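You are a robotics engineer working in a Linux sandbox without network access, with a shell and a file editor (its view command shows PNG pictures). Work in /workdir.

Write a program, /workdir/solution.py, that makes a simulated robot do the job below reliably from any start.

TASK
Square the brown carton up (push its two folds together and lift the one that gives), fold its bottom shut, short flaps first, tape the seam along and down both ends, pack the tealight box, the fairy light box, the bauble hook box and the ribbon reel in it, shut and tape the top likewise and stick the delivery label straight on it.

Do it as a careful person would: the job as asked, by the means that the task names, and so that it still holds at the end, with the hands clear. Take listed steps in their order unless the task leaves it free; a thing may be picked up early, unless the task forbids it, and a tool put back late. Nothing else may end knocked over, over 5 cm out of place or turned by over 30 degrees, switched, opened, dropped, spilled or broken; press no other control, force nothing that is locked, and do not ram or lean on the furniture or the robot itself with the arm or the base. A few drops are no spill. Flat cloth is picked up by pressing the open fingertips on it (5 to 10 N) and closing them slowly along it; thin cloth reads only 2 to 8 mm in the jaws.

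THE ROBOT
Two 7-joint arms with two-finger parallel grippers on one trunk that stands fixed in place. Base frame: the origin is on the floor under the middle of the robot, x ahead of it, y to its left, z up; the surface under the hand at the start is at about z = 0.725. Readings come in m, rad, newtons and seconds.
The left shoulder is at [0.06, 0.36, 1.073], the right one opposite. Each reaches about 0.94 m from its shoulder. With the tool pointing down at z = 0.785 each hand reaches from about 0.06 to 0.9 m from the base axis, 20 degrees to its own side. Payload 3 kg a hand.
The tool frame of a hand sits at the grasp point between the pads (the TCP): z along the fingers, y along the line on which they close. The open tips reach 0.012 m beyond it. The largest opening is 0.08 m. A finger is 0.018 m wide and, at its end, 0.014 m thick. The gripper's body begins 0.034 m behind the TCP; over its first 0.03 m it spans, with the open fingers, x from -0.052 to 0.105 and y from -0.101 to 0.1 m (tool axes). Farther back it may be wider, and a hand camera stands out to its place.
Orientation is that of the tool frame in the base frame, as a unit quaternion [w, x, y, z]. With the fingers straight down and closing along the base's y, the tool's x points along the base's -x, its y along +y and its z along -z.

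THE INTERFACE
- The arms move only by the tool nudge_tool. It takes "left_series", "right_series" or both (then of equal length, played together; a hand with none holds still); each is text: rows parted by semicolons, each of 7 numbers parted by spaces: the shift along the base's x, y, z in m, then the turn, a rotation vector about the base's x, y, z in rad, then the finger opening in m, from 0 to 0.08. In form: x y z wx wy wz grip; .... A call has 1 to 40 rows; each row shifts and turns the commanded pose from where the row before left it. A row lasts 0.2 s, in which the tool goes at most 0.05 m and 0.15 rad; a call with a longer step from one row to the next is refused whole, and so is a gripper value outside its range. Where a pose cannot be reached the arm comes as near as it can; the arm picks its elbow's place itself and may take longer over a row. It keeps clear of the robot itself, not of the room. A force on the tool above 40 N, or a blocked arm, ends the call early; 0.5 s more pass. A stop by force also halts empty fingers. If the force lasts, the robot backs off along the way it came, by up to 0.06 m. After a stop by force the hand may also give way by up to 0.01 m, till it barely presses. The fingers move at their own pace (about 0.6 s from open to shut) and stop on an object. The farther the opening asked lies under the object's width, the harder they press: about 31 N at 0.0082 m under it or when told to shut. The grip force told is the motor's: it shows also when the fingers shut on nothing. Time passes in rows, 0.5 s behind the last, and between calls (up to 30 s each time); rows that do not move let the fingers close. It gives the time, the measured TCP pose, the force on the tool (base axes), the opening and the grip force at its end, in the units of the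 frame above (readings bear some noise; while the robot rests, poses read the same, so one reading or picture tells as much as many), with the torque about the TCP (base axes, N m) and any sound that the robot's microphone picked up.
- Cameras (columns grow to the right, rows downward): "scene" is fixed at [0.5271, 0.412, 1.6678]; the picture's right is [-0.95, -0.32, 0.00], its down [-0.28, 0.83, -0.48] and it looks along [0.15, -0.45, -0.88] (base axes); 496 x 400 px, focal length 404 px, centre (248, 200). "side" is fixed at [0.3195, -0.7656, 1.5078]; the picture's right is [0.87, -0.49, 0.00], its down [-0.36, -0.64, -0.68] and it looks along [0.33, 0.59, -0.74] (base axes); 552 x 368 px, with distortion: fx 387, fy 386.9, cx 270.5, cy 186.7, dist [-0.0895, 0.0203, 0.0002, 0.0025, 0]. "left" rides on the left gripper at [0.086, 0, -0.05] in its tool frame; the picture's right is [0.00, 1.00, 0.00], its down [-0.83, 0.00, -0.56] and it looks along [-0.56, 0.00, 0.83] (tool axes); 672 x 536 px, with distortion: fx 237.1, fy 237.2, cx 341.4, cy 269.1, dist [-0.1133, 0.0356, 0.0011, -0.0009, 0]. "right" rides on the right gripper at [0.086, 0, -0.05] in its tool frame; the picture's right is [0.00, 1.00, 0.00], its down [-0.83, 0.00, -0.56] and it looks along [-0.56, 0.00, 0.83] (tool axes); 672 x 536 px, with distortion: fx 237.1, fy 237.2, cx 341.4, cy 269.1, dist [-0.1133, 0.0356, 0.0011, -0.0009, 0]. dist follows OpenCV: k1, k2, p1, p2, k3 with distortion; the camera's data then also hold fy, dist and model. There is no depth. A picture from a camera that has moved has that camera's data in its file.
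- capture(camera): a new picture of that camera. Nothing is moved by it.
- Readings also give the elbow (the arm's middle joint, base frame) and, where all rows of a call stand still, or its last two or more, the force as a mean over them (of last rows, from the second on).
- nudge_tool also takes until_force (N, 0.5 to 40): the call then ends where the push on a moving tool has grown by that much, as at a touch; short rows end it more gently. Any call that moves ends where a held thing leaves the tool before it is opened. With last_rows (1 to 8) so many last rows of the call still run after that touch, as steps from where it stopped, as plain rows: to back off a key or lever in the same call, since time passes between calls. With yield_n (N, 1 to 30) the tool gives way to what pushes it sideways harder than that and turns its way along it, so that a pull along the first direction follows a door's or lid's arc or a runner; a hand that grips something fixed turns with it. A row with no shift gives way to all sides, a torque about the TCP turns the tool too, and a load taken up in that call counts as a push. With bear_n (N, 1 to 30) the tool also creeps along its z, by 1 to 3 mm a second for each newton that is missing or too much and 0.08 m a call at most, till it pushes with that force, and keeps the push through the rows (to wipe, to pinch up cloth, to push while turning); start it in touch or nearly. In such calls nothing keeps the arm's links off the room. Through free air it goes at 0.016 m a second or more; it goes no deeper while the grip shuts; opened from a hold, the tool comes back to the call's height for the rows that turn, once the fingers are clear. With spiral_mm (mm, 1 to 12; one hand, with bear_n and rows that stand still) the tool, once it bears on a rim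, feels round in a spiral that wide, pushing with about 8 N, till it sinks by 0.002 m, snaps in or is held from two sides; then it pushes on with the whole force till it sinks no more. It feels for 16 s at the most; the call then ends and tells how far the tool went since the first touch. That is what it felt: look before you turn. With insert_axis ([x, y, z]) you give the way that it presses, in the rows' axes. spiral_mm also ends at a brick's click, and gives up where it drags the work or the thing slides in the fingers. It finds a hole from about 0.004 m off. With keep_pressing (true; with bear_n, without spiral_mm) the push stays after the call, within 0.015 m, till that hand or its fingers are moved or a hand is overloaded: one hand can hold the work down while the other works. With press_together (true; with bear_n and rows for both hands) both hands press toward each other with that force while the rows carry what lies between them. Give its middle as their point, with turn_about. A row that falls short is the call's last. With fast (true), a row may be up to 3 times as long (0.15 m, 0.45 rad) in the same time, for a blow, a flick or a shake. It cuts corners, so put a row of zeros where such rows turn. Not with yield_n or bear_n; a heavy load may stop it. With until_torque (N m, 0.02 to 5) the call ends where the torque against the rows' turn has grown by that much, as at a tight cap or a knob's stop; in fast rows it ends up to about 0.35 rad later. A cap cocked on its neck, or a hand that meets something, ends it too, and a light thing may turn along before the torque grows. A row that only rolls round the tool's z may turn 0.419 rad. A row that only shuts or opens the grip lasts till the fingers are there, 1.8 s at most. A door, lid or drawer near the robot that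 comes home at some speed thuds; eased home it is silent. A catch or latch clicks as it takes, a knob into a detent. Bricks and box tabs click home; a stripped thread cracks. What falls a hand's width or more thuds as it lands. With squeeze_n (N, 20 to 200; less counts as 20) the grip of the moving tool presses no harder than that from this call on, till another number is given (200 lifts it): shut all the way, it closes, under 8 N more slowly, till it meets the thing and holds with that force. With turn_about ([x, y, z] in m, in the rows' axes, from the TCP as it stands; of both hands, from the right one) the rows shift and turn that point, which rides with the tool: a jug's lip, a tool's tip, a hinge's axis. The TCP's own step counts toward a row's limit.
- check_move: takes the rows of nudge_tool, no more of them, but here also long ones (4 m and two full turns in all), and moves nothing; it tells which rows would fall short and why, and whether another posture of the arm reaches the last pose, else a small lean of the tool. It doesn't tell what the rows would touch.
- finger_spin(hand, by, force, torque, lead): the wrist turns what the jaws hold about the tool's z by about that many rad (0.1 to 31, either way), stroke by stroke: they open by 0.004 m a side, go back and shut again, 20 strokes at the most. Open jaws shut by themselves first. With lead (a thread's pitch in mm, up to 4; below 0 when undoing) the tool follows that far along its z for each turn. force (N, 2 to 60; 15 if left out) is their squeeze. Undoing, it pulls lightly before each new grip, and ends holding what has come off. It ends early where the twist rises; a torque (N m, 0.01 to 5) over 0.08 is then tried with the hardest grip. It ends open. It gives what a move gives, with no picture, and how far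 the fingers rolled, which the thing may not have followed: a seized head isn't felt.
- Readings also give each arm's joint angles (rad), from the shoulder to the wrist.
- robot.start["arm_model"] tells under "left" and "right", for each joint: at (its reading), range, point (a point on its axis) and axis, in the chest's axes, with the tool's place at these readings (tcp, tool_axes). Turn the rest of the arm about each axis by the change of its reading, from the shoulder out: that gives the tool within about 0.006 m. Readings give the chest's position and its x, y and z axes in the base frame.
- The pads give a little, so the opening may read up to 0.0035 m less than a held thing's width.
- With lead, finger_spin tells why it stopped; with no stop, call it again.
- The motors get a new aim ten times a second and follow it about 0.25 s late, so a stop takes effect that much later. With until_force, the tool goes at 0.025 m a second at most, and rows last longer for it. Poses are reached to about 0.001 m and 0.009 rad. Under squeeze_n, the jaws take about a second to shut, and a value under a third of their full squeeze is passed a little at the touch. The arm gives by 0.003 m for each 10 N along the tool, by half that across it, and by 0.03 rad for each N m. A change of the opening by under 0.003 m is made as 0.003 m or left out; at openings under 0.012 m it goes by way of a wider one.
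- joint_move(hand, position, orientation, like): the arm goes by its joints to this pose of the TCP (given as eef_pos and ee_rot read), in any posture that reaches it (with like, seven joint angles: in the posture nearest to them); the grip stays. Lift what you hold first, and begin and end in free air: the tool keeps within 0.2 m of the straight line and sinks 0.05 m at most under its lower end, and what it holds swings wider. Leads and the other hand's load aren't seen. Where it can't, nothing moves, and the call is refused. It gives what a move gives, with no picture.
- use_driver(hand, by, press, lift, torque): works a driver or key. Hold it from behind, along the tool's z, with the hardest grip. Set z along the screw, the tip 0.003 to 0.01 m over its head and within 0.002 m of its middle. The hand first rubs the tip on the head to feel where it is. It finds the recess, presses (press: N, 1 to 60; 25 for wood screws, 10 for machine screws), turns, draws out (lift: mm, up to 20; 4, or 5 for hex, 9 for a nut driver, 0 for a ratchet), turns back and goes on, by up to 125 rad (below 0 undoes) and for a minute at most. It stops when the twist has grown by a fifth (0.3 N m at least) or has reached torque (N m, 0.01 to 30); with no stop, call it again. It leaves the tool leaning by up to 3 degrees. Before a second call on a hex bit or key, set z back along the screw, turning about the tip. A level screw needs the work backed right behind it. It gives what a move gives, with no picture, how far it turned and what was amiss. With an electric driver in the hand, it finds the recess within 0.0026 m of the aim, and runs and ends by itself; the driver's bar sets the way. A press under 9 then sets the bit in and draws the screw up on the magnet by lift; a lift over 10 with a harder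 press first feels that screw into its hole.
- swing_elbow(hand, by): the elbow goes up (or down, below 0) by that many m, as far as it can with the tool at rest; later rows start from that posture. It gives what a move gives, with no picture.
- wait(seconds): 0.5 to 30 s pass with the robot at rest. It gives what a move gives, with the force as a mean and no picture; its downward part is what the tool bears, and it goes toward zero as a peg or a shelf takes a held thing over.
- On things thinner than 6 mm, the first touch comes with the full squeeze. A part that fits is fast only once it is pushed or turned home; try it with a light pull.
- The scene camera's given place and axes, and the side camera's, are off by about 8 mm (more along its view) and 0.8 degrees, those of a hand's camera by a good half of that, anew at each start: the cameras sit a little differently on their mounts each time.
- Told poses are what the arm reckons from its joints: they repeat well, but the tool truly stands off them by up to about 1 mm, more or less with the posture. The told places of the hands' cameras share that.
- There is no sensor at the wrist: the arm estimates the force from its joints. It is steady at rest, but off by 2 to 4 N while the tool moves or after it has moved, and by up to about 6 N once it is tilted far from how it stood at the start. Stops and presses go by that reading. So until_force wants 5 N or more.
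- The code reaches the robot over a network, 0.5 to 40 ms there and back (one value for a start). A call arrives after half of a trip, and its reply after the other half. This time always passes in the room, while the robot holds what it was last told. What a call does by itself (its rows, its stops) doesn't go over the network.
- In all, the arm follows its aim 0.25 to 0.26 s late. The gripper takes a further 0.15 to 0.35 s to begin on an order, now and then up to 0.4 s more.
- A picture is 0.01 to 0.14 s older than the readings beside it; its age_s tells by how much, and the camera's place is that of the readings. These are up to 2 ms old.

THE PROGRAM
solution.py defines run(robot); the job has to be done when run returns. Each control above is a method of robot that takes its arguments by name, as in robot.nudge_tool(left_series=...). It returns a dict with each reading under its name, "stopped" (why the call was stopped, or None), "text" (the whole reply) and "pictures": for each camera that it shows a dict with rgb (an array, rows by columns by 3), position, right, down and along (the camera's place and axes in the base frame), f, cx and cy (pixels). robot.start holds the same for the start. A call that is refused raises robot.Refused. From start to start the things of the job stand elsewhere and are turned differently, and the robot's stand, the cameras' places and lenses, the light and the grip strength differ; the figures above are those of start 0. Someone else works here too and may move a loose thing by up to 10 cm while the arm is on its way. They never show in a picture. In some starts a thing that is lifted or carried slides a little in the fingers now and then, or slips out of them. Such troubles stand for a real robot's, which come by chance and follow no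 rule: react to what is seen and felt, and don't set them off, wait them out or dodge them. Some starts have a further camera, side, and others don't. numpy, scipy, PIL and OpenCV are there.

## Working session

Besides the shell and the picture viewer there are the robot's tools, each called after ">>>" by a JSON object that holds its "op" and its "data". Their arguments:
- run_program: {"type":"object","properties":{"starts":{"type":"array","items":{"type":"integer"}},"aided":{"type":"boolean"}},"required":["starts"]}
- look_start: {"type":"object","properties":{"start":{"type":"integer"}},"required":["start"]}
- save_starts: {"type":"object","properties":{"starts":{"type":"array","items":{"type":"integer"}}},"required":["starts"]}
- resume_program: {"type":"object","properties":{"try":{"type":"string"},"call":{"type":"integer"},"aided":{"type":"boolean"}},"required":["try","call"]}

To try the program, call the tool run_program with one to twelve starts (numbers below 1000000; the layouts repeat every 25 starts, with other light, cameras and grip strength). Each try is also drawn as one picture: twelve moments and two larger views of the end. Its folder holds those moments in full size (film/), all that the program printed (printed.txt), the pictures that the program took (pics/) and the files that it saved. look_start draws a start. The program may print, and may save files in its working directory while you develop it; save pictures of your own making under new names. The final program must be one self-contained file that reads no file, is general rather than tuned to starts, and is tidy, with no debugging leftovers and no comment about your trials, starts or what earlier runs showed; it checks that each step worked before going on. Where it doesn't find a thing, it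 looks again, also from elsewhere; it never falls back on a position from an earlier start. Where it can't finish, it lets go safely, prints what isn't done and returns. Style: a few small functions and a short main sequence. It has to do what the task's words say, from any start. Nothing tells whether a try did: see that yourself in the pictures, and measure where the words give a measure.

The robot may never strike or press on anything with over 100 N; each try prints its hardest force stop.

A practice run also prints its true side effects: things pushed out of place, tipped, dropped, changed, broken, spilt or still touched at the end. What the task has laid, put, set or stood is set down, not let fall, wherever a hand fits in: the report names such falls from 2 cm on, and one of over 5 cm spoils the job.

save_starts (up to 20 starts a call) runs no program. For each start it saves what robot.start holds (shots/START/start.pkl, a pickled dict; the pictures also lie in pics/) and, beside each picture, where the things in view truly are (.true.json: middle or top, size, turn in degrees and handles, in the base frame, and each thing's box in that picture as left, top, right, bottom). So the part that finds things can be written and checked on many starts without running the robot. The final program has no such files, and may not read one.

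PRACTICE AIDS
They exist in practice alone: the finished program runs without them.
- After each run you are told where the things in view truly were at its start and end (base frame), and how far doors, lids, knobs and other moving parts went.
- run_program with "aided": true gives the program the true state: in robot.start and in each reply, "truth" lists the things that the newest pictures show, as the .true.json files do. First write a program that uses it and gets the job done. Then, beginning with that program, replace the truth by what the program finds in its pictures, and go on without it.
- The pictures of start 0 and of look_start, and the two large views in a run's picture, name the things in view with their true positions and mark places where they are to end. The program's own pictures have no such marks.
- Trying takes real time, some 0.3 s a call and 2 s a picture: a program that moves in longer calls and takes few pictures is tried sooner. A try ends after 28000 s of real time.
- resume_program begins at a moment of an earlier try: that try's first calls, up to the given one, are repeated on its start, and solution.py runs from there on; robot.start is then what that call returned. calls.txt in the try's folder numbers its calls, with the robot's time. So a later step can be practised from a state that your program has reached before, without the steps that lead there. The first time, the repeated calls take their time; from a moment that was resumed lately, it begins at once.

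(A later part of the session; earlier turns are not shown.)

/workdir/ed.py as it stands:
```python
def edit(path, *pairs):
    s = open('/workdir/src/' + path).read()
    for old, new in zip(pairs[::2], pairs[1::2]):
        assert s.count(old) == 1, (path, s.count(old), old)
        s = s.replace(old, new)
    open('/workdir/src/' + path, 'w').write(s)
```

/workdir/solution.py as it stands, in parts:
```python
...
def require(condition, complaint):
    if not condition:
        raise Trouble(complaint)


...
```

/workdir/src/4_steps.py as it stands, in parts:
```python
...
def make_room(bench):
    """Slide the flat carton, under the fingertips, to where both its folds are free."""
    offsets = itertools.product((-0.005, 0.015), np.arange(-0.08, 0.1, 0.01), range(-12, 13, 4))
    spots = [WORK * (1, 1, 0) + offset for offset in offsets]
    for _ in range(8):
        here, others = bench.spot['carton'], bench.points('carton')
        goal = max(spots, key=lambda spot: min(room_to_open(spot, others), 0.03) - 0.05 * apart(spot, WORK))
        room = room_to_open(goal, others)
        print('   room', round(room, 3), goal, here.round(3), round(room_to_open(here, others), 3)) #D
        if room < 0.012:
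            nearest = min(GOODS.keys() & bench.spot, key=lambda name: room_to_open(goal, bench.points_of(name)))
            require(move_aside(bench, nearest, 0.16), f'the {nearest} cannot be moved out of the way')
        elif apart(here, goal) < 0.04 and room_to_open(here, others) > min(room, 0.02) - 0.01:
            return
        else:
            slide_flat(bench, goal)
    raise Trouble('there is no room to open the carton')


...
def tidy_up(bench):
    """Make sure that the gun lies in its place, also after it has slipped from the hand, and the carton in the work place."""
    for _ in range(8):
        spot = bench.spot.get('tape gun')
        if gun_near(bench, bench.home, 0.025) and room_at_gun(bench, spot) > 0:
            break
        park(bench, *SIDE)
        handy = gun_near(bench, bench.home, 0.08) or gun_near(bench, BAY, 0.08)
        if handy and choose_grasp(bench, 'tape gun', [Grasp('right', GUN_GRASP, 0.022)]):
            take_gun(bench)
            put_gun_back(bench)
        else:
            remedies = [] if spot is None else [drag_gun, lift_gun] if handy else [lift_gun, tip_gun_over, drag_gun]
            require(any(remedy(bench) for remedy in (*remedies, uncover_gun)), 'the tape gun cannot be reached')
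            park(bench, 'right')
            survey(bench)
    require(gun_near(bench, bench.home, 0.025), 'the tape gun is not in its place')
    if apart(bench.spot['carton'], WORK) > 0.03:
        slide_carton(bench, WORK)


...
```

```bash
cd /workdir; python3 - <<'E'
from ed import edit
edit('4_steps.py', """    for _ in range(8):
        spot = bench.spot.get('tape gun')
""", """    used = []
    for _ in range(8):
        spot = bench.spot.get('tape gun')
""", """            require(any(remedy(bench) for remedy in (*remedies, uncover_gun)), 'the tape gun cannot be reached')
""", """            in_turn = sorted([*remedies, uncover_gun], key=lambda remedy: used[-2:] == [remedy, remedy])
            used.append(next((remedy for remedy in in_turn if remedy(bench)), None))
            require(used[-1], 'the tape gun cannot be reached')
""")
E
./mk.sh final; rm -rf src_080; cp -r src src_080; i=0; for c in tape,0,0.768,-0.394,15.6 tape,0,0.765,-0.41,30; do i=$((i+1)); OMP_NUM_THREADS=1 timeout 70 python3 -u dgun.py 12 2 $c > /tmp/d$i.txt 2>&1 & done; wait; tail -n +2 /tmp/d[12].txt | cut -c1-170; grep -n "def tidy_up" -A26 solution.py; grep -n "print(\|#D\|truth\|open(" solution.py
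```

```text
1845 solution.py
==> /tmp/d1.txt <==
!! hit (np.float64(0.004), 'right', 'tape gun') square_up:982/open_up:965
CASE tape,0,0.768,-0.394,15.6
  drag tape gun right [ -3.  10.   0. 196.] [ 0.768 -0.394 15.6  ] [ 0.732 -0.396 15.6  ]
  s 6
start 12 done 56 calls 148 s

==> /tmp/d2.txt <==
!! hit (np.float64(0.004), 'right', 'tape gun') square_up:982/open_up:965
CASE tape,0,0.765,-0.41,30
  drag tape gun right [ -5.   9.   0. 210.] [ 0.765 -0.41  30.   ] [ 0.767 -0.361 30.   ]
  drag tape gun right [ -5.   9.   0. 210.] [ 0.767 -0.361 30.   ] [ 0.735 -0.39  30.   ]
  lay 0 [ 0. -0.  0. 30.]
  s 29
start 12 done 76 calls 205 s
1655:def tidy_up(bench):
1656-    """Make sure that the gun lies in its place, also after it has slipped from the hand, and the carton in the work place."""
1657-    used = []
1658-    for _ in range(8):
1659-        spot = bench.spot.get('tape gun')
1660-        if gun_near(bench, bench.home, 0.025) and room_at_gun(bench, spot) > 0:
1661-            break
1662-        park(bench, *SIDE)
1663-        handy = gun_near(bench, bench.home, 0.08) or gun_near(bench, BAY, 0.08)
1664-        if handy and choose_grasp(bench, 'tape gun', [Grasp('right', GUN_GRASP, 0.022)]):
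1665-            take_gun(bench)
1666-            put_gun_back(bench)
1667-        else:
1668-            remedies = [] if spot is None else [drag_gun, lift_gun] if handy else [lift_gun, tip_gun_over, drag_gun]
1669-            in_turn = sorted([*remedies, uncover_gun], key=lambda remedy: used[-2:] == [remedy, remedy])
1670-            used.append(next((remedy for remedy in in_turn if remedy(bench)), None))
1671-            require(used[-1], 'the tape gun cannot be reached')
1672-            park(bench, 'right')
1673-            survey(bench)
1674-    require(gun_near(bench, bench.home, 0.025), 'the tape gun is not in its place')
1675-    if apart(bench.spot['carton'], WORK) > 0.03:
1676-        slide_carton(bench, WORK)
1677-
1678-
1679-# ---------------------------------------------------------------- label
1680-
1681-LABEL_PLACE = vec(-0.02, 0.03, 0)        # on the top's left half, its long side along the seam
836:        print(f'The {name} is not to be seen on the table.')
878:def room_to_open(spot, others):
904:        goal = max(spots, key=lambda spot: min(room_to_open(spot, others), 0.03) - 0.05 * apart(spot, WORK))
905:        room = room_to_open(goal, others)
907:            nearest = min(GOODS.keys() & bench.spot, key=lambda name: room_to_open(goal, bench.points_of(name)))
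909:        elif apart(here, goal) < 0.04 and room_to_open(here, others) > min(room, 0.02) - 0.01:
1833:            print(f'Trouble: {trouble}')
1843:            print('Not done:', '; '.join(title for title, *_ in JOB[index:]))
1845:        print('Done:', title)
```

>>> {"op": "run_program", "data": {"starts": [199,200,201,202,203,204,205,206,208,209,210,211], "aided": false}}

```text
start 199: the program ran to its end; ended at 887 s after 443 calls; force stops 0; side effects: none; picture: runs/080_start199/film.png
truly, at the start (base frame, m): brown carton middle [0.677, -0.079, 0.727], turned -80.0 degrees; tealight box middle [0.699, 0.331, 0.743], turned -105.0 degrees; brown carton inside top [0.633, -0.087, 0.803], turned -80.0 degrees; fairy light box middle [0.841, 0.04, 0.745], turned -63.0 degrees; bauble hook box middle [0.806, 0.34, 0.737], turned -67.0 degrees; ribbon reel middle [0.788, 0.194, 0.74], turned -11.0 degrees; delivery label middle [0.821, -0.603, 0.8], turned -95.0 degrees; brown carton back bottom flap middle [0.615, -0.242, 0.736], turned to 0.0 degrees (shut 90.0, open 0.0); brown carton right bottom flap middle [0.625, -0.276, 0.729], turned to -0.0 degrees (shut 90.0, open 0.0); brown carton back wall middle [0.703, -0.227, 0.736], turned to 178.0 degrees (shut 90.0, open 0.0); brown carton front bottom flap middle [0.589, -0.095, 0.727], turned to 0.0 degrees (shut 90.0, open 0.0); brown carton left bottom flap middle [0.587, -0.059, 0.733], turned to 0.0 degrees (shut 90.0, open 0.0); brown carton left wall middle [0.67, -0.045, 0.733], turned to 2.0 degrees (shut 90.0, open 0.0); brown carton back top flap middle [0.79, -0.211, 0.736], turned to 0.0 degrees (shut 90.0, open 0.0); brown carton front top flap middle [0.764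, -0.064, 0.727], turned to 0.0 degrees (shut 90.0, open 0.0); brown carton left top flap middle [0.754, -0.03, 0.733], turned to 0.0 degrees (shut 90.0, open 0.0)
truly, at the end (base frame, m): brown carton middle [0.648, -0.06, 0.777], turned -9.0 degrees; tealight box middle [0.663, -0.14, 0.749], turned -103.0 degrees; brown carton inside top [0.636, -0.135, 0.733], turned -9.0 degrees; fairy light box middle [0.606, -0.137, 0.752], turned 85.0 degrees; bauble hook box middle [0.646, -0.102, 0.781], turned 83.0 degrees; ribbon reel middle [0.636, -0.17, 0.784], turned -9.0 degrees; delivery label middle [0.623, -0.104, 0.83], turned -99.0 degrees; label feeder middle [0.847, -0.605, 0.762], turned -95.0 degrees; red tape gun middle [0.842, -0.402, 0.754], turned 3.0 degrees; brown carton back top flap middle [0.634, -0.174, 0.828], turned to 90.0 degrees (shut 90.0, open 0.0); brown carton back wall middle [0.628, -0.212, 0.777], turned to 91.3 degrees (shut 90.0, open 0.0); brown carton right top flap middle [0.711, -0.147, 0.824], turned to 89.9 degrees (shut 90.0, open 0.0); wooden gift tray middle [0.756, 0.69, 0.74], turned -90.0 degrees; brown carton left top flap middle [0.565, -0.124, 0.824], turned to 89.9 degrees (shut 90.0, open 0.0)
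truly, parts that move: brown carton back bottom flap turns from 90 (shut) to 0 (open) degrees: 0 at the start, -99 to 90.3 on the way, 90 at the end; brown carton right bottom flap turns from 90 (shut) to 0 (open) degrees: -0 at the start, -0 to 103.6 on the way, 89.7 at the end; brown carton back wall turns from 90 (shut) to 0 (open) degrees: 178 at the start, 45 to 178 on the way, 91.3 at the end; brown carton front bottom flap turns from 90 (shut) to 0 (open) degrees: 0 at the start, -97.6 to 90.3 on the way, 90 at the end; brown carton left bottom flap turns from 90 (shut) to 0 (open) degrees: 0 at the start, 0 to 103.8 on the way, 89.7 at the end; brown carton left wall turns from 90 (shut) to 0 (open) degrees: 2 at the start, 2 to 135 on the way, 88.7 at the end; brown carton back top flap turns from 90 (shut) to 0 (open) degrees: 0 at the start, -98.8 to 90.3 on the way, 90 at the end; brown carton front top flap turns from 90 (shut) to 0 (open) degrees: 0 at the start, -98.6 to 90.3 on the way, 90.2 at the end
Done: find the things
Done: square the carton up
Done: stand it bottom up
Done: fold the bottom shut
Done: tape the bottom
Done: put the tape gun down
Done: stand the carton upright
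Done: open the top
Trouble: the tealight box has been moved
Done: pack the tealight box
Done: pack the fairy light box
Done: pack the bauble hook box
Done: pack the ribbon reel
Done: fold the top shut
Done: tape the top
Done: stick the label on
Done: put the tape gun back

start 200: the program ran to its end; ended at 797 s after 392 calls; force stops 0; side effects: none; picture: runs/080_start200/film.png
truly, at the start (base frame, m): brown carton middle [0.682, -0.052, 0.727], turned -72.0 degrees; tealight box middle [0.608, 0.188, 0.743], turned -115.0 degrees; brown carton inside top [0.639, -0.066, 0.803], turned -72.0 degrees; fairy light box middle [0.72, 0.163, 0.745], turned 15.0 degrees; bauble hook box middle [0.907, 0.109, 0.737], turned -79.0 degrees; ribbon reel middle [0.668, 0.32, 0.74], turned -57.0 degrees; delivery label middle [0.723, -0.574, 0.8], turned -86.0 degrees; brown carton back bottom flap middle [0.644, -0.222, 0.736], turned to 0.0 degrees (shut 90.0, open 0.0); brown carton right bottom flap middle [0.658, -0.255, 0.729], turned to -0.0 degrees (shut 90.0, open 0.0); brown carton front bottom flap middle [0.597, -0.08, 0.727], turned to 0.0 degrees (shut 90.0, open 0.0); brown carton back wall middle [0.728, -0.195, 0.736], turned to 178.0 degrees (shut 90.0, open 0.0); brown carton left bottom flap middle [0.59, -0.045, 0.733], turned to 0.0 degrees (shut 90.0, open 0.0); brown carton right wall middle [0.739, -0.228, 0.729], turned to 2.0 degrees (shut 90.0, open 0.0); brown carton left wall middle [0.671, -0.019, 0.733], turned to 2.0 degrees (shut 90.0, open 0.0); brown carton left top flap middle [0.752, 0.007, 0.733], turned to 0.0 degrees (shut 90.0, open 0.0); brown carton back top flap middle [0.813, -0.167, 0.736],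 turned to 0.0 degrees (shut 90.0, open 0.0)
truly, at the end (base frame, m): brown carton middle [0.647, -0.063, 0.777], turned -7.0 degrees; tealight box middle [0.664, -0.143, 0.749], turned -101.0 degrees; brown carton inside top [0.638, -0.14, 0.733], turned -7.0 degrees; fairy light box middle [0.607, -0.141, 0.752], turned 88.0 degrees; bauble hook box middle [0.645, -0.105, 0.781], turned 84.0 degrees; delivery label middle [0.622, -0.107, 0.83], turned -97.0 degrees; label feeder middle [0.749, -0.572, 0.762], turned -86.0 degrees; brown carton back top flap middle [0.634, -0.178, 0.828], turned to 90.0 degrees (shut 90.0, open 0.0); red tape gun middle [0.844, -0.391, 0.754], turned -12.0 degrees; brown carton back wall middle [0.629, -0.216, 0.777], turned to 90.1 degrees (shut 90.0, open 0.0); brown carton right top flap middle [0.711, -0.148, 0.824], turned to 89.9 degrees (shut 90.0, open 0.0); brown carton left top flap middle [0.565, -0.131, 0.824], turned to 89.9 degrees (shut 90.0, open 0.0)
truly, parts that move: brown carton back bottom flap turns from 90 (shut) to 0 (open) degrees: 0 at the start, -99.3 to 90.3 on the way, 90 at the end; brown carton right bottom flap turns from 90 (shut) to 0 (open) degrees: -0 at the start, -0 to 102.8 on the way, 89.7 at the end; brown carton front bottom flap turns from 90 (shut) to 0 (open) degrees: 0 at the start, -98.7 to 90.3 on the way, 90 at the end; brown carton back wall turns from 90 (shut) to 0 (open) degrees: 178 at the start, 45 to 178 on the way, 90.1 at the end; brown carton left bottom flap turns from 90 (shut) to 0 (open) degrees: 0 at the start, 0 to 103 on the way, 89.7 at the end; brown carton right wall turns from 90 (shut) to 0 (open) degrees: 2 at the start, 2 to 135 on the way, 89.9 at the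 end; brown carton left wall turns from 90 (shut) to 0 (open) degrees: 2 at the start, 2 to 135 on the way, 89.9 at the end; brown carton left top flap turns from 90 (shut) to 0 (open) degrees: 0 at the start, -83.6 to 102.2 on the way, 89.9 at the end
Done: find the things
Done: square the carton up
Done: stand it bottom up
Done: fold the bottom shut
Done: tape the bottom
Done: put the tape gun down
Done: stand the carton upright
Done: open the top
Done: pack the tealight box
Done: pack the fairy light box
Done: pack the bauble hook box
Done: pack the ribbon reel
Done: fold the top shut
Done: tape the top
Done: stick the label on
Done: put the tape gun back

start 201: the program ran to its end; ended at 776 s after 384 calls; force stops 0; side effects: none; picture: runs/080_start201/film.png
truly, at the start (base frame, m): brown carton middle [0.718, -0.006, 0.727], turned -88.0 degrees; tealight box middle [0.834, 0.184, 0.743], turned -91.0 degrees; brown carton inside top [0.673, -0.008, 0.803], turned -88.0 degrees; fairy light box middle [0.683, 0.291, 0.745], turned -162.0 degrees; bauble hook box middle [0.808, 0.359, 0.737], turned 52.0 degrees; ribbon reel middle [0.701, 0.181, 0.74], turned 64.0 degrees; delivery label middle [0.742, -0.628, 0.8], turned -107.0 degrees; brown carton back bottom flap middle [0.633, -0.159, 0.736], turned to 0.0 degrees (shut 90.0, open 0.0); brown carton back wall middle [0.722, -0.156, 0.736], turned to 178.0 degrees (shut 90.0, open 0.0); brown carton front bottom flap middle [0.629, -0.009, 0.727], turned to 0.0 degrees (shut 90.0, open 0.0); brown carton back top flap middle [0.811, -0.154, 0.736], turned to 0.0 degrees (shut 90.0, open 0.0); brown carton left bottom flap middle [0.632, 0.026, 0.733], turned to 0.0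 degrees (shut 90.0, open 0.0); red tape gun middle [0.758, -0.41, 0.754], turned 9.0 degrees; brown carton left wall middle [0.717, 0.029, 0.733], turned to 2.0 degrees (shut 90.0, open 0.0); brown carton front top flap middle [0.806, -0.004, 0.727], turned to 0.0 degrees (shut 90.0, open 0.0); brown carton left top flap middle [0.802, 0.031, 0.733], turned to 0.0 degrees (shut 90.0, open 0.0)
truly, at the end (base frame, m): brown carton middle [0.648, -0.054, 0.777], turned -10.0 degrees; tealight box middle [0.666, -0.136, 0.749], turned -105.0 degrees; brown carton inside top [0.634, -0.13, 0.733], turned -10.0 degrees; fairy light box middle [0.603, -0.13, 0.752], turned -96.0 degrees; bauble hook box middle [0.646, -0.095, 0.781], turned 82.0 degrees; ribbon reel middle [0.631, -0.165, 0.784], turned 144.0 degrees; delivery label middle [0.623, -0.098, 0.83], turned -100.0 degrees; red tape gun middle [0.759, -0.41, 0.754], turned 10.0 degrees; label feeder middle [0.767, -0.636, 0.762], turned -107.0 degrees; brown carton back top flap middle [0.633, -0.169, 0.828], turned to 90.1 degrees (shut 90.0, open 0.0); brown carton back wall middle [0.626, -0.206, 0.777], turned to 92.2 degrees (shut 90.0, open 0.0); brown carton right top flap middle [0.709, -0.145, 0.824], turned to 89.9 degrees (shut 90.0, open 0.0); wooden gift tray middle [0.706, 0.69, 0.74], turned -90.0 degrees
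truly, parts that move: brown carton back bottom flap turns from 90 (shut) to 0 (open) degrees: 0 at the start, -99.6 to 90.3 on the way, 90 at the end; brown carton back wall turns from 90 (shut) to 0 (open) degrees: 178 at the start, 45 to 178 on the way, 92.2 at the end; brown carton front bottom flap turns from 90 (shut) to 0 (open) degrees: 0 at the start, -99.3 to 90.3 on the way, 90 at the end; brown carton back top flap turns from 90 (shut) to 0 (open) degrees: 0 at the start, -99.3 to 90.3 on the way, 90.1 at the end; brown carton left bottom flap turns from 90 (shut) to 0 (open) degrees: 0 at the start, 0 to 104.4 on the way, 89.7 at the end; brown carton left wall turns from 90 (shut) to 0 (open) degrees: 2 at the start, 2 to 135 on the way, 87.8 at the end; brown carton front top flap turns from 90 (shut) to 0 (open) degrees: 0 at the start, -97.9 to 90.3 on the way, 90.2 at the end; brown carton left top flap turns from 90 (shut) to 0 (open) degrees: 0 at the start, -84 to 102 on the way, 89.9 at the end
Done: find the things
Done: square the carton up
Done: stand it bottom up
Done: fold the bottom shut
Done: tape the bottom
Done: put the tape gun down
Done: stand the carton upright
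Done: open the top
Done: pack the tealight box
Done: pack the fairy light box
Done: pack the bauble hook box
Done: pack the ribbon reel
Done: fold the top shut
Done: tape the top
Done: stick the label on
Done: put the tape gun back

start 202: the program ran to its end; ended at 852 s after 414 calls; force stops 0; side effects: none; picture: runs/080_start202/film.png
truly, at the start (base frame, m): brown carton middle [0.69, -0.105, 0.727], turned -98.0 degrees; tealight box middle [0.64, 0.237, 0.743], turned -108.0 degrees; brown carton inside top [0.646, -0.099, 0.803], turned -98.0 degrees; fairy light box middle [0.7, 0.086, 0.745], turned -83.0 degrees; bauble hook box middle [0.887, 0.189, 0.737], turned -109.0 degrees; ribbon reel middle [0.778, 0.098, 0.74], turned -10.0 degrees; delivery label middle [0.763, -0.645, 0.8], turned -84.0 degrees; brown carton back wall middle [0.669, -0.253, 0.736], turned to 178.0 degrees (shut 90.0, open 0.0); brown carton back bottom flap middle [0.581, -0.241, 0.736], turned to 0.0 degrees (shut 90.0, open 0.0); brown carton right bottom flap middle [0.58, -0.276, 0.729], turned to -0.0 degrees (shut 90.0, open 0.0); brown carton back top flap middle [0.757, -0.265, 0.736], turned to 0.0 degrees (shut 90.0, open 0.0); brown carton front bottom flap middle [0.602, -0.092, 0.727], turned to 0.0 degrees (shut 90.0, open 0.0); brown carton left wall middle [0.695, -0.07, 0.733], turned to 2.0 degrees (shut 90.0, open 0.0); brown carton front top flap middle [0.778, -0.117, 0.727], turned to 0.0 degrees (shut 90.0, open 0.0); brown carton left bottom flap middle [0.61, -0.058, 0.733], turned to 0.0 degrees (shut 90.0, open 0.0); brown carton left top flap middle [0.779, -0.082, 0.733], turned to 0.0 degrees (shut 90.0, open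 0.0)
truly, at the end (base frame, m): brown carton middle [0.657, -0.058, 0.777], turned -12.0 degrees; tealight box middle [0.671, -0.138, 0.749], turned -107.0 degrees; brown carton inside top [0.641, -0.133, 0.733], turned -12.0 degrees; fairy light box middle [0.611, -0.132, 0.752], turned 83.0 degrees; bauble hook box middle [0.653, -0.098, 0.781], turned -100.0 degrees; ribbon reel middle [0.639, -0.167, 0.784], turned -11.0 degrees; delivery label middle [0.636, -0.101, 0.83], turned -102.0 degrees; label feeder middle [0.789, -0.642, 0.762], turned -84.0 degrees; red tape gun middle [0.854, -0.432, 0.754], turned -6.0 degrees; brown carton back top flap middle [0.638, -0.172, 0.828], turned to 90.0 degrees (shut 90.0, open 0.0); wooden gift tray middle [0.706, 0.64, 0.74], turned -90.0 degrees; brown carton back wall middle [0.63, -0.209, 0.777], turned to 92.1 degrees (shut 90.0, open 0.0); brown carton right top flap middle [0.715, -0.149, 0.824], turned to 89.9 degrees (shut 90.0, open 0.0)
truly, parts that move: brown carton back wall turns from 90 (shut) to 0 (open) degrees: 178 at the start, 45 to 178 on the way, 92.1 at the end; brown carton back bottom flap turns from 90 (shut) to 0 (open) degrees: 0 at the start, -98.5 to 90.3 on the way, 90 at the end; brown carton right bottom flap turns from 90 (shut) to 0 (open) degrees: -0 at the start, -0 to 104.6 on the way, 89.7 at the end; brown carton back top flap turns from 90 (shut) to 0 (open) degrees: 0 at the start, -99.5 to 90.3 on the way, 90 at the end; brown carton front bottom flap turns from 90 (shut) to 0 (open) degrees: 0 at the start, -98.9 to 90.3 on the way, 90 at the end; brown carton left wall turns from 90 (shut) to 0 (open) degrees: 2 at the start, 2 to 135 on the way, 87.9 at the end;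 brown carton front top flap turns from 90 (shut) to 0 (open) degrees: 0 at the start, -99.3 to 90.3 on the way, 90.2 at the end; brown carton left bottom flap turns from 90 (shut) to 0 (open) degrees: 0 at the start, 0 to 104.2 on the way, 89.7 at the end
Done: find the things
Done: square the carton up
Done: stand it bottom up
Done: fold the bottom shut
Done: tape the bottom
Done: put the tape gun down
Done: stand the carton upright
Done: open the top
Done: pack the tealight box
Done: pack the fairy light box
Done: pack the bauble hook box
Done: pack the ribbon reel
Done: fold the top shut
Done: tape the top
Done: stick the label on
Done: put the tape gun back

start 203: the program ran to its end; ended at 919 s after 455 calls; force stops 0; side effects: none; picture: runs/080_start203/film.png
truly, at the start (base frame, m): brown carton middle [0.701, -0.02, 0.727], turned -90.0 degrees; tealight box middle [0.547, 0.248, 0.743], turned 84.0 degrees; brown carton inside top [0.656, -0.02, 0.803], turned -90.0 degrees; fairy light box middle [0.773, 0.154, 0.745], turned -94.0 degrees; bauble hook box middle [0.855, 0.222, 0.737], turned -100.0 degrees; ribbon reel middle [0.708, 0.301, 0.74], turned -17.0 degrees; delivery label middle [0.801, -0.545, 0.8], turned -90.0 degrees; brown carton back bottom flap middle [0.612, -0.17, 0.736], turned to 0.0 degrees (shut 90.0, open 0.0); brown carton back wall middle [0.701, -0.17, 0.736], turned to 178.0 degrees (shut 90.0, open 0.0); brown carton back top flap middle [0.79, -0.17, 0.736], turned to 0.0 degrees (shut 90.0, open 0.0); brown carton front bottom flap middle [0.612, -0.02, 0.727], turned to 0.0 degrees (shut 90.0, open 0.0); brown carton left bottom flap middle [0.616, 0.015, 0.733], turned to 0.0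 degrees (shut 90.0, open 0.0); red tape gun middle [0.725, -0.383, 0.754], turned 5.0 degrees; brown carton left wall middle [0.701, 0.015, 0.733], turned to 2.0 degrees (shut 90.0, open 0.0); brown carton front top flap middle [0.79, -0.02, 0.727], turned to 0.0 degrees (shut 90.0, open 0.0); brown carton left top flap middle [0.786, 0.015, 0.733], turned to 0.0 degrees (shut 90.0, open 0.0)
truly, at the end (base frame, m): brown carton middle [0.643, -0.062, 0.777], turned -6.0 degrees; tealight box middle [0.662, -0.14, 0.749], turned 79.0 degrees; brown carton inside top [0.635, -0.138, 0.733], turned -6.0 degrees; fairy light box middle [0.603, -0.142, 0.752], turned 89.0 degrees; bauble hook box middle [0.641, -0.104, 0.781], turned -96.0 degrees; ribbon reel middle [0.634, -0.173, 0.784], turned 68.0 degrees; delivery label middle [0.618, -0.108, 0.83], turned -96.0 degrees; red tape gun middle [0.729, -0.383, 0.754], turned 5.0 degrees; label feeder middle [0.827, -0.545, 0.762], turned -90.0 degrees; brown carton back top flap middle [0.631, -0.176, 0.828], turned to 90.1 degrees (shut 90.0, open 0.0); brown carton back wall middle [0.627, -0.214, 0.777], turned to 90.1 degrees (shut 90.0, open 0.0); brown carton right top flap middle [0.708, -0.146, 0.824], turned to 89.9 degrees (shut 90.0, open 0.0); brown carton left top flap middle [0.562, -0.13, 0.824], turned to 89.9 degrees (shut 90.0, open 0.0)
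truly, parts that move: brown carton back bottom flap turns from 90 (shut) to 0 (open) degrees: 0 at the start, -99.3 to 90.3 on the way, 90 at the end; brown carton back wall turns from 90 (shut) to 0 (open) degrees: 178 at the start, 45 to 178 on the way, 90.1 at the end; brown carton back top flap turns from 90 (shut) to 0 (open) degrees: 0 at the start, -98.9 to 90.3 on the way, 90.1 at the end; brown carton front bottom flap turns from 90 (shut) to 0 (open) degrees: 0 at the start, -98.1 to 90.3 on the way, 90 at the end; brown carton left bottom flap turns from 90 (shut) to 0 (open) degrees: 0 at the start, 0 to 103.1 on the way, 89.7 at the end; brown carton left wall turns from 90 (shut) to 0 (open) degrees: 2 at the start, 2 to 135 on the way, 89.9 at the end; brown carton front top flap turns from 90 (shut) to 0 (open) degrees: 0 at the start, -98.6 to 90.3 on the way, 90.2 at the end; brown carton left top flap turns from 90 (shut) to 0 (open) degrees: 0 at the start, -84.2 to 102.1 on the way, 89.9 at the end
Done: find the things
Trouble: the fairy light box has been moved
Done: square the carton up
Done: stand it bottom up
Done: fold the bottom shut
Trouble: a thing has slipped from the hand
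Done: tape the bottom
Done: put the tape gun down
Done: stand the carton upright
Done: open the top
Done: pack the tealight box
Done: pack the fairy light box
Done: pack the bauble hook box
Done: pack the ribbon reel
Done: fold the top shut
Done: tape the top
Done: stick the label on
Done: put the tape gun back

start 204: the program ran to its end; ended at 874 s after 444 calls; force stops 0; side effects: none; picture: runs/080_start204/film.png
truly, at the start (base frame, m): brown carton middle [0.653, -0.114, 0.727], turned -96.0 degrees; tealight box middle [0.686, 0.087, 0.743], turned 111.0 degrees; brown carton inside top [0.608, -0.11, 0.803], turned -96.0 degrees; fairy light box middle [0.709, 0.247, 0.745], turned 48.0 degrees; bauble hook box middle [0.9, 0.131, 0.737], turned -139.0 degrees; ribbon reel middle [0.927, 0.247, 0.74], turned -41.0 degrees; delivery label middle [0.877, -0.644, 0.8], turned -104.0 degrees; brown carton back bottom flap middle [0.55, -0.255, 0.736], turned to 0.0 degrees (shut 90.0, open 0.0); brown carton right bottom flap middle [0.55, -0.29, 0.729], turned to -0.0 degrees (shut 90.0, open 0.0); brown carton front bottom flap middle [0.564, -0.106, 0.727], turned to 0.0 degrees (shut 90.0, open 0.0); brown carton left bottom flap middle [0.572, -0.071, 0.733], turned to 0.0 degrees (shut 90.0, open 0.0); brown carton back wall middle [0.638, -0.264, 0.736], turned to 178.0 degrees (shut 90.0, open 0.0); brown carton right wall middle [0.635, -0.299, 0.729], turned to 2.0 degrees (shut 90.0, open 0.0); brown carton left wall middle [0.656, -0.079, 0.733], turned to 2.0 degrees (shut 90.0, open 0.0); brown carton back top flap middle [0.727, -0.272, 0.736], turned to 0.0 degrees (shut 90.0, open 0.0); brown carton front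 top flap middle [0.741, -0.123, 0.727], turned to 0.0 degrees (shut 90.0, open 0.0)
truly, at the end (base frame, m): brown carton middle [0.643, -0.066, 0.777], turned -8.0 degrees; tealight box middle [0.661, -0.146, 0.749], turned -103.0 degrees; brown carton inside top [0.632, -0.142, 0.733], turned -8.0 degrees; fairy light box middle [0.602, -0.142, 0.752], turned 86.0 degrees; bauble hook box middle [0.642, -0.108, 0.781], turned -97.0 degrees; ribbon reel middle [0.632, -0.176, 0.784], turned 41.0 degrees; delivery label middle [0.619, -0.11, 0.83], turned -98.0 degrees; red tape gun middle [0.729, -0.478, 0.754], turned -4.0 degrees; brown carton back top flap middle [0.628, -0.181, 0.828], turned to 90.1 degrees (shut 90.0, open 0.0); brown carton back wall middle [0.623, -0.218, 0.777], turned to 90.7 degrees (shut 90.0, open 0.0); wooden gift tray middle [0.706, 0.64, 0.74], turned -90.0 degrees; brown carton right top flap middle [0.706, -0.153, 0.824], turned to 89.9 degrees (shut 90.0, open 0.0); label feeder middle [0.902, -0.65, 0.762], turned -104.0 degrees; brown carton left top flap middle [0.56, -0.131, 0.824], turned to 89.9 degrees (shut 90.0, open 0.0)
truly, parts that move: brown carton back bottom flap turns from 90 (shut) to 0 (open) degrees: 0 at the start, -99.3 to 90.3 on the way, 90 at the end; brown carton right bottom flap turns from 90 (shut) to 0 (open) degrees: -0 at the start, -0 to 102.6 on the way, 89.7 at the end; brown carton front bottom flap turns from 90 (shut) to 0 (open) degrees: 0 at the start, -98.7 to 90.3 on the way, 90 at the end; brown carton left bottom flap turns from 90 (shut) to 0 (open) degrees: 0 at the start, 0 to 103.7 on the way, 89.7 at the end; brown carton back wall turns from 90 (shut) to 0 (open) degrees: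 178 at the start, 45 to 178 on the way, 90.7 at the end; brown carton right wall turns from 90 (shut) to 0 (open) degrees: 2 at the start, 2 to 135 on the way, 89.3 at the end; brown carton left wall turns from 90 (shut) to 0 (open) degrees: 2 at the start, 2 to 135 on the way, 89.3 at the end; brown carton back top flap turns from 90 (shut) to 0 (open) degrees: 0 at the start, -99.9 to 90.3 on the way, 90.1 at the end
Done: find the things
Trouble: the tealight box has been moved
Done: square the carton up
Done: stand it bottom up
Done: fold the bottom shut
Done: tape the bottom
Done: put the tape gun down
Done: stand the carton upright
Done: open the top
Done: pack the tealight box
Done: pack the fairy light box
Done: pack the bauble hook box
Done: pack the ribbon reel
Done: fold the top shut
Done: tape the top
Done: stick the label on
Done: put the tape gun back

start 205: the program ran to its end; ended at 858 s after 411 calls; force stops 0; side effects: none; picture: runs/080_start205/film.png
truly, at the start (base frame, m): brown carton middle [0.699, 0.025, 0.727], turned -78.0 degrees; tealight box middle [0.911, 0.275, 0.743], turned -5.0 degrees; brown carton inside top [0.656, 0.016, 0.803], turned -78.0 degrees; fairy light box middle [0.671, 0.214, 0.745], turned 38.0 degrees; bauble hook box middle [0.881, 0.095, 0.737], turned -91.0 degrees; ribbon reel middle [0.808, 0.358, 0.74], turned 74.0 degrees; delivery label middle [0.719, -0.607, 0.8], turned -83.0 degrees; brown carton back bottom flap middle [0.645, -0.14, 0.736], turned to 0.0 degrees (shut 90.0, open 0.0); brown carton right bottom flap middle [0.656, -0.174, 0.729], turned to -0.0 degrees (shut 90.0, open 0.0); brown carton left bottom flap middle [0.609, 0.041, 0.733], turned to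 0.0 degrees (shut 90.0, open 0.0); brown carton left wall middle [0.692, 0.06, 0.733], turned to 2.0 degrees (shut 90.0, open 0.0); brown carton front bottom flap middle [0.612, 0.006, 0.727], turned to 0.0 degrees (shut 90.0, open 0.0); brown carton back wall middle [0.731, -0.121, 0.736], turned to 178.0 degrees (shut 90.0, open 0.0); brown carton left top flap middle [0.775, 0.078, 0.733], turned to 0.0 degrees (shut 90.0, open 0.0); brown carton front top flap middle [0.786, 0.044, 0.727], turned to 0.0 degrees (shut 90.0, open 0.0); red tape gun middle [0.771, -0.409, 0.754], turned 10.0 degrees
truly, at the end (base frame, m): brown carton middle [0.653, -0.061, 0.777], turned -9.0 degrees; tealight box middle [0.669, -0.14, 0.749], turned 76.0 degrees; brown carton inside top [0.642, -0.137, 0.733], turned -9.0 degrees; fairy light box middle [0.611, -0.135, 0.752], turned 85.0 degrees; bauble hook box middle [0.649, -0.101, 0.781], turned 82.0 degrees; ribbon reel middle [0.64, -0.171, 0.784], turned -3.0 degrees; delivery label middle [0.628, -0.102, 0.83], turned -99.0 degrees; label feeder middle [0.745, -0.604, 0.762], turned -83.0 degrees; red tape gun middle [0.773, -0.408, 0.754], turned 10.0 degrees; brown carton back top flap middle [0.636, -0.175, 0.828], turned to 90.0 degrees (shut 90.0, open 0.0); brown carton back wall middle [0.631, -0.213, 0.777], turned to 90.4 degrees (shut 90.0, open 0.0); brown carton right top flap middle [0.715, -0.149, 0.824], turned to 89.9 degrees (shut 90.0, open 0.0); wooden gift tray middle [0.756, 0.69, 0.74], turned -90.0 degrees; brown carton left top flap middle [0.569, -0.126, 0.824], turned to 89.9 degrees (shut 90.0, open 0.0)
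truly, parts that move: brown carton back bottom flap turns from 90 (shut) to 0 (open) degrees: 0 at the start, -99.7 to 90.3 on the way, 90 at the end; brown carton right bottom flap turns from 90 (shut) to 0 (open) degrees: -0 at the start, -0 to 104.2 on the way, 89.7 at the end; brown carton left bottom flap turns from 90 (shut) to 0 (open) degrees: 0 at the start, 0 to 105.1 on the way, 89.7 at the end; brown carton left wall turns from 90 (shut) to 0 (open) degrees: 2 at the start, 2 to 135 on the way, 89.6 at the end; brown carton front bottom flap turns from 90 (shut) to 0 (open) degrees: 0 at the start, -99.7 to 90.3 on the way, 90 at the end; brown carton back wall turns from 90 (shut) to 0 (open) degrees: 178 at the start, 45 to 178 on the way, 90.4 at the end; brown carton left top flap turns from 90 (shut) to 0 (open) degrees: 0 at the start, -85.3 to 102.9 on the way, 89.9 at the end; brown carton front top flap turns from 90 (shut) to 0 (open) degrees: 0 at the start, -99.2 to 90.4 on the way, 90.2 at the end
Done: find the things
Done: square the carton up
Done: stand it bottom up
Done: fold the bottom shut
Done: tape the bottom
Done: put the tape gun down
Done: stand the carton upright
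Done: open the top
Done: pack the tealight box
Done: pack the fairy light box
Done: pack the bauble hook box
Done: pack the ribbon reel
Done: fold the top shut
Done: tape the top
Done: stick the label on
Done: put the tape gun back

start 206: the program ran to its end; ended at 887 s after 464 calls; force stops 0; side effects: none; picture: runs/080_start206/film.png
truly, at the start (base frame, m): brown carton middle [0.658, -0.133, 0.727], turned -73.0 degrees; tealight box middle [0.807, 0.057, 0.743], turned -30.0 degrees; brown carton inside top [0.615, -0.146, 0.803], turned -73.0 degrees; fairy light box middle [0.632, 0.069, 0.745], turned 159.0 degrees; bauble hook box middle [0.884, -0.114, 0.737], turned 89.0 degrees; ribbon reel middle [0.679, 0.211, 0.74], turned -162.0 degrees; delivery label middle [0.836, -0.655, 0.8], turned -124.0 degrees; brown carton back bottom flap middle [0.616, -0.302, 0.736], turned to 0.0 degrees (shut 90.0, open 0.0); brown carton front bottom flap middle [0.573, -0.159, 0.727], turned to 0.0 degrees (shut 90.0, open 0.0); brown carton left bottom flap middle [0.566, -0.124, 0.733], turned to 0.0 degrees (shut 90.0, open 0.0); brown carton back wall middle [0.701, -0.277, 0.736], turned to 178.0 degrees (shut 90.0, open 0.0); brown carton left wall middle [0.648, -0.099, 0.733], turned to 2.0 degrees (shut 90.0, open 0.0)
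truly, at the end (base frame, m): brown carton middle [0.651, -0.064, 0.777], turned -8.0 degrees; tealight box middle [0.671, -0.145, 0.749], turned -103.0 degrees; brown carton inside top [0.641, -0.14, 0.733], turned -8.0 degrees; fairy light box middle [0.609, -0.141, 0.752], turned -92.0 degrees; bauble hook box middle [0.914, -0.035, 0.737], turned 92.0 degrees; ribbon reel middle [0.679, 0.211, 0.74], turned -162.0 degrees; delivery label middle [0.836, -0.655, 0.8], turned -124.0 degrees; brown carton back top flap middle [0.627, -0.248, 0.849], turned to -56.1 degrees (shut 90.0, open 0.0); red tape gun middle [0.74, -0.477, 0.754], turned 2.0 degrees; brown carton back wall middle [0.632, -0.217, 0.777], turned to 90.5 degrees (shut 90.0, open 0.0); wooden gift tray middle [0.706, 0.64, 0.74], turned -90.0 degrees; label feeder middle [0.858, -0.669, 0.762], turned -124.0 degrees; brown carton right top flap middle [0.781, -0.159, 0.85], turned to -48.4 degrees (shut 90.0, open 0.0)
truly, parts that move: brown carton back bottom flap turns from 90 (shut) to 0 (open) degrees: 0 at the start, -98.3 to 90.3 on the way, 90 at the end; brown carton front bottom flap turns from 90 (shut) to 0 (open) degrees: 0 at the start, -98.7 to 90.3 on the way, 90.1 at the end; brown carton left bottom flap turns from 90 (shut) to 0 (open) degrees: 0 at the start, 0 to 103.6 on the way, 89.8 at the end; brown carton back wall turns from 90 (shut) to 0 (open) degrees: 178 at the start, 45 to 178 on the way, 90.5 at the end; brown carton left wall turns from 90 (shut) to 0 (open) degrees: 2 at the start, 2 to 135 on the way, 89.5 at the end; brown carton back top flap turns from 90 (shut) to 0 (open) degrees: 0 at the start, -100.2 to 3.6 on the way, -56.1 at the end; brown carton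 left top flap turns from 90 (shut) to 0 (open) degrees: 0 at the start, -83.3 to 0.1 on the way, -47.3 at the end; brown carton front top flap turns from 90 (shut) to 0 (open) degrees: 0 at the start, -99.1 to 6 on the way, -55.5 at the end
Done: find the things
Trouble: the bauble hook box is not where it was
Done: square the carton up
Done: stand it bottom up
Done: fold the bottom shut
Done: tape the bottom
Done: put the tape gun down
Done: stand the carton upright
Done: open the top
Done: pack the tealight box
Done: pack the fairy light box
Trouble: the bauble hook box cannot be reached
Trouble: the bauble hook box cannot be reached
Trouble: the bauble hook box cannot be reached
Trouble: the bauble hook box cannot be reached
Trouble: the bauble hook box cannot be reached
Trouble: the bauble hook box cannot be reached
Trouble: the bauble hook box cannot be reached
Trouble: the bauble hook box cannot be reached
Trouble: the bauble hook box cannot be reached
Trouble: the bauble hook box cannot be reached
Not done: pack the bauble hook box; pack the ribbon reel; fold the top shut; tape the top; stick the label on; put the tape gun back

start 208: the program ran to its end; ended at 1017 s after 514 calls; force stops 0; side effects: none; picture: runs/080_start208/film.png
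truly, at the start (base frame, m): brown carton middle [0.662, -0.158, 0.727], turned -81.0 degrees; tealight box middle [0.634, 0.102, 0.743], turned 77.0 degrees; brown carton inside top [0.618, -0.165, 0.803], turned -81.0 degrees; fairy light box middle [0.684, 0.24, 0.745], turned 135.0 degrees; bauble hook box middle [0.868, 0.205, 0.737], turned 73.0 degrees; ribbon reel middle [0.802, 0.312, 0.74], turned 147.0 degrees; delivery label middle [0.698, -0.687, 0.8], turned -108.0 degrees; brown carton back bottom flap middle [0.598, -0.32, 0.736], turned to 0.0 degrees (shut 90.0, open 0.0); brown carton front bottom flap middle [0.574, -0.172, 0.727], turned to 0.0 degrees (shut 90.0, open 0.0); brown carton back wall middle [0.685, -0.306, 0.736], turned to 178.0 degrees (shut 90.0, open 0.0); brown carton left bottom flap middle [0.572, -0.137, 0.733], turned to 0.0 degrees (shut 90.0, open 0.0); brown carton left wall middle [0.656, -0.123, 0.733], turned to 2.0 degrees (shut 90.0, open 0.0); brown carton back top flap middle [0.773, -0.292, 0.736], turned to 0.0 degrees (shut 90.0, open 0.0); brown carton front top flap middle [0.749, -0.144, 0.727], turned to 0.0 degrees (shut 90.0, open 0.0); brown carton left top flap middle [0.74, -0.11, 0.733], turned to 0.0 degrees (shut 90.0, open 0.0); red tape gun middle [0.79, -0.466, 0.754], turned 5.0 degrees
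truly, at the end (base frame, m): brown carton middle [0.653, -0.06, 0.777], turned -9.0 degrees; brown carton inside top [0.64, -0.135, 0.733], turned -9.0 degrees; bauble hook box middle [0.65, -0.102, 0.781], turned -98.0 degrees; ribbon reel middle [0.638, -0.169, 0.784], turned 148.0 degrees; delivery label middle [0.625, -0.104, 0.83], turned -100.0 degrees; red tape gun middle [0.792, -0.465, 0.754], turned 5.0 degrees; label feeder middle [0.723, -0.695, 0.762], turned -108.0 degrees; brown carton back top flap middle [0.637, -0.174, 0.828], turned to 90.0 degrees (shut 90.0, open 0.0); wooden gift tray middle [0.706, 0.64, 0.74], turned -90.0 degrees; brown carton back wall middle [0.631, -0.212, 0.777], turned to 91.4 degrees (shut 90.0, open 0.0); brown carton right top flap middle [0.714, -0.149, 0.824], turned to 89.9 degrees (shut 90.0, open 0.0)
truly, parts that move: brown carton back bottom flap turns from 90 (shut) to 0 (open) degrees: 0 at the start, -98.8 to 90.3 on the way, 90 at the end; brown carton front bottom flap turns from 90 (shut) to 0 (open) degrees: 0 at the start, -99.2 to 90.3 on the way, 90 at the end; brown carton back wall turns from 90 (shut) to 0 (open) degrees: 178 at the start, 45 to 178 on the way, 91.4 at the end; brown carton left bottom flap turns from 90 (shut) to 0 (open) degrees: 0 at the start, 0 to 105.2 on the way, 89.7 at the end; brown carton left wall turns from 90 (shut) to 0 (open) degrees: 2 at the start, 2 to 135 on the way, 88.6 at the end; brown carton back top flap turns from 90 (shut) to 0 (open) degrees: 0 at the start, -99.6 to 90.3 on the way, 90 at the end; brown carton front top flap turns from 90 (shut) to 0 (open) degrees: 0 at the start, -97.9 to 90.3 on the way, 90.2 at the end; brown carton left top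 flap turns from 90 (shut) to 0 (open) degrees: 0 at the start, -84.4 to 102 on the way, 89.9 at the end
Done: find the things
Done: square the carton up
Done: stand it bottom up
Done: fold the bottom shut
Done: tape the bottom
Done: put the tape gun down
Done: stand the carton upright
Done: open the top
Done: pack the tealight box
Done: pack the fairy light box
Trouble: a thing has slipped from the hand
Trouble: a thing has slipped from the hand
Trouble: a thing has slipped from the hand
Done: pack the bauble hook box
Done: pack the ribbon reel
Done: fold the top shut
Done: tape the top
Done: stick the label on
Done: put the tape gun back

start 209: the program ran to its end; ended at 802 s after 393 calls; force stops 0; side effects: none; picture: runs/080_start209/film.png
truly, at the start (base frame, m): brown carton middle [0.701, -0.12, 0.727], turned -90.0 degrees; tealight box middle [0.596, 0.233, 0.743], turned -2.0 degrees; brown carton inside top [0.656, -0.12, 0.803], turned -90.0 degrees; fairy light box middle [0.793, 0.208, 0.745], turned -32.0 degrees; bauble hook box middle [0.687, 0.152, 0.737], turned -144.0 degrees; ribbon reel middle [0.883, -0.035, 0.74], turned -20.0 degrees; delivery label middle [0.801, -0.645, 0.8], turned -90.0 degrees; brown carton back bottom flap middle [0.612, -0.27, 0.736], turned to 0.0 degrees (shut 90.0, open 0.0); brown carton back wall middle [0.701, -0.27, 0.736], turned to 178.0 degrees (shut 90.0, open 0.0); brown carton front bottom flap middle [0.612, -0.12, 0.727], turned to 0.0 degrees (shut 90.0, open 0.0); brown carton left bottom flap middle [0.616, -0.085, 0.733], turned to 0.0 degrees (shut 90.0, open 0.0); brown carton back top flap middle [0.79, -0.27, 0.736], turned to 0.0 degrees (shut 90.0, open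 0.0); brown carton left wall middle [0.701, -0.085, 0.733], turned to 2.0 degrees (shut 90.0, open 0.0); brown carton front top flap middle [0.79, -0.12, 0.727], turned to 0.0 degrees (shut 90.0, open 0.0); red tape gun middle [0.725, -0.483, 0.754], turned 5.0 degrees; brown carton left top flap middle [0.786, -0.085, 0.733], turned to 0.0 degrees (shut 90.0, open 0.0)
truly, at the end (base frame, m): brown carton middle [0.652, -0.061, 0.777], turned -8.0 degrees; tealight box middle [0.67, -0.141, 0.749], turned 77.0 degrees; brown carton inside top [0.641, -0.136, 0.733], turned -8.0 degrees; fairy light box middle [0.609, -0.134, 0.752], turned 86.0 degrees; bauble hook box middle [0.652, -0.101, 0.781], turned -97.0 degrees; ribbon reel middle [0.639, -0.17, 0.784], turned 62.0 degrees; delivery label middle [0.625, -0.104, 0.83], turned -99.0 degrees; red tape gun middle [0.728, -0.483, 0.754], turned 5.0 degrees; label feeder middle [0.827, -0.645, 0.762], turned -90.0 degrees; brown carton back top flap middle [0.638, -0.175, 0.828], turned to 90.1 degrees (shut 90.0, open 0.0); brown carton back wall middle [0.633, -0.213, 0.777], turned to 91.2 degrees (shut 90.0, open 0.0); wooden gift tray middle [0.706, 0.64, 0.74], turned -90.0 degrees; brown carton right top flap middle [0.715, -0.148, 0.824], turned to 89.9 degrees (shut 90.0, open 0.0); brown carton left top flap middle [0.569, -0.126, 0.824], turned to 89.9 degrees (shut 90.0, open 0.0)
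truly, parts that move: brown carton back bottom flap turns from 90 (shut) to 0 (open) degrees: 0 at the start, -99.2 to 90.3 on the way, 90 at the end; brown carton back wall turns from 90 (shut) to 0 (open) degrees: 178 at the start, 45 to 178 on the way, 91.2 at the end; brown carton front bottom flap turns from 90 (shut) to 0 (open) degrees: 0 at the start, -99.4 to 90.3 on the way, 90 at the end; brown carton left bottom flap turns from 90 (shut) to 0 (open) degrees: 0 at the start, 0 to 105.9 on the way, 89.7 at the end; brown carton back top flap turns from 90 (shut) to 0 (open) degrees: 0 at the start, -99.5 to 90.3 on the way, 90.1 at the end; brown carton left wall turns from 90 (shut) to 0 (open) degrees: 2 at the start, 2 to 135 on the way, 88.8 at the end; brown carton front top flap turns from 90 (shut) to 0 (open) degrees: 0 at the start, -99.3 to 90.3 on the way, 90.2 at the end; brown carton left top flap turns from 90 (shut) to 0 (open) degrees: 0 at the start, -85 to 102.2 on the way, 89.9 at the end
Done: find the things
Done: square the carton up
Done: stand it bottom up
Done: fold the bottom shut
Done: tape the bottom
Done: put the tape gun down
Done: stand the carton upright
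Done: open the top
Done: pack the tealight box
Done: pack the fairy light box
Done: pack the bauble hook box
Done: pack the ribbon reel
Done: fold the top shut
Done: tape the top
Done: stick the label on
Done: put the tape gun back

start 210: the program ran to its end; ended at 1011 s after 501 calls; force stops 1, the hardest at 43 N; side effects: none; picture: runs/080_start210/film.png
truly, at the start (base frame, m): brown carton middle [0.701, -0.12, 0.727], turned -90.0 degrees; tealight box middle [0.582, 0.083, 0.743], turned -46.0 degrees; brown carton inside top [0.656, -0.12, 0.803], turned -90.0 degrees; fairy light box middle [0.77, 0.295, 0.745], turned 66.0 degrees; bauble hook box middle [0.895, -0.08, 0.737], turned 174.0 degrees; ribbon reel middle [0.888, 0.175, 0.74], turned 135.0 degrees; delivery label middle [0.801, -0.645, 0.8], turned -90.0 degrees; brown carton back bottom flap middle [0.612, -0.27, 0.736], turned to 0.0 degrees (shut 90.0, open 0.0); brown carton front bottom flap middle [0.612, -0.12, 0.727], turned to 0.0 degrees (shut 90.0, open 0.0); brown carton back wall middle [0.701, -0.27, 0.736], turned to 178.0 degrees (shut 90.0, open 0.0); brown carton left bottom flap middle [0.616, -0.085, 0.733], turned to 0.0 degrees (shut 90.0, open 0.0); brown carton left wall middle [0.701, -0.085, 0.733], turned to 2.0 degrees (shut 90.0, open 0.0)
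truly, at the end (base frame, m): brown carton middle [0.647, -0.061, 0.777], turned -7.0 degrees; tealight box middle [0.664, -0.141, 0.749], turned 80.0 degrees; brown carton inside top [0.638, -0.137, 0.733], turned -7.0 degrees; fairy light box middle [0.605, -0.14, 0.752], turned 87.0 degrees; bauble hook box middle [0.648, -0.104, 0.781], turned -96.0 degrees; ribbon reel middle [0.633, -0.173, 0.784], turned 57.0 degrees; delivery label middle [0.62, -0.105, 0.83], turned -96.0 degrees; red tape gun middle [0.727, -0.48, 0.754], turned 5.0 degrees; label feeder middle [0.827, -0.645, 0.762], turned -90.0 degrees; brown carton back top flap middle [0.634, -0.175, 0.828], turned to 90.1 degrees (shut 90.0, open 0.0); brown carton back wall middle [0.629, -0.213, 0.777], turned to 90.2 degrees (shut 90.0, open 0.0); wooden gift tray middle [0.706, 0.64, 0.74], turned -90.0 degrees; brown carton right top flap middle [0.711, -0.146, 0.824], turned to 89.9 degrees (shut 90.0, open 0.0); brown carton left top flap middle [0.565, -0.128, 0.824], turned to 89.9 degrees (shut 90.0, open 0.0)
truly, parts that move: brown carton back bottom flap turns from 90 (shut) to 0 (open) degrees: 0 at the start, -99.4 to 90.3 on the way, 90 at the end; brown carton front bottom flap turns from 90 (shut) to 0 (open) degrees: 0 at the start, -98.8 to 90.3 on the way, 90 at the end; brown carton back wall turns from 90 (shut) to 0 (open) degrees: 178 at the start, 45 to 178 on the way, 90.2 at the end; brown carton left bottom flap turns from 90 (shut) to 0 (open) degrees: 0 at the start, -0.1 to 103.8 on the way, 89.7 at the end; brown carton left wall turns from 90 (shut) to 0 (open) degrees: 2 at the start, 2 to 135 on the way, 89.8 at the end; brown carton back top flap turns from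 90 (shut) to 0 (open) degrees: 0 at the start, -99.4 to 90.3 on the way, 90.1 at the end; brown carton left top flap turns from 90 (shut) to 0 (open) degrees: 0 at the start, -84.2 to 101.8 on the way, 89.9 at the end; brown carton front top flap turns from 90 (shut) to 0 (open) degrees: 0 at the start, -99.2 to 90.3 on the way, 90.2 at the end
Done: find the things
Trouble: the bauble hook box has been moved
Trouble: left hand out of reach, approached as far as the arm can: row 2 (row 2: the arm is stretched; short by 0.011 m and 0.0 rad)
Trouble: stopped in row 12 (left hand): the force on the tool passed its limit at 43 N (the readings are from after the stop); the commanded pose is now the measured one
Done: square the carton up
Done: stand it bottom up
Done: fold the bottom shut
Done: tape the bottom
Done: put the tape gun down
Done: stand the carton upright
Done: open the top
Done: pack the tealight box
Done: pack the fairy light box
Done: pack the bauble hook box
Done: pack the ribbon reel
Done: fold the top shut
Done: tape the top
Done: stick the label on
Done: put the tape gun back

start 211: the program ran to its end; ended at 800 s after 393 calls; force stops 0; side effects: none; picture: runs/080_start211/film.png
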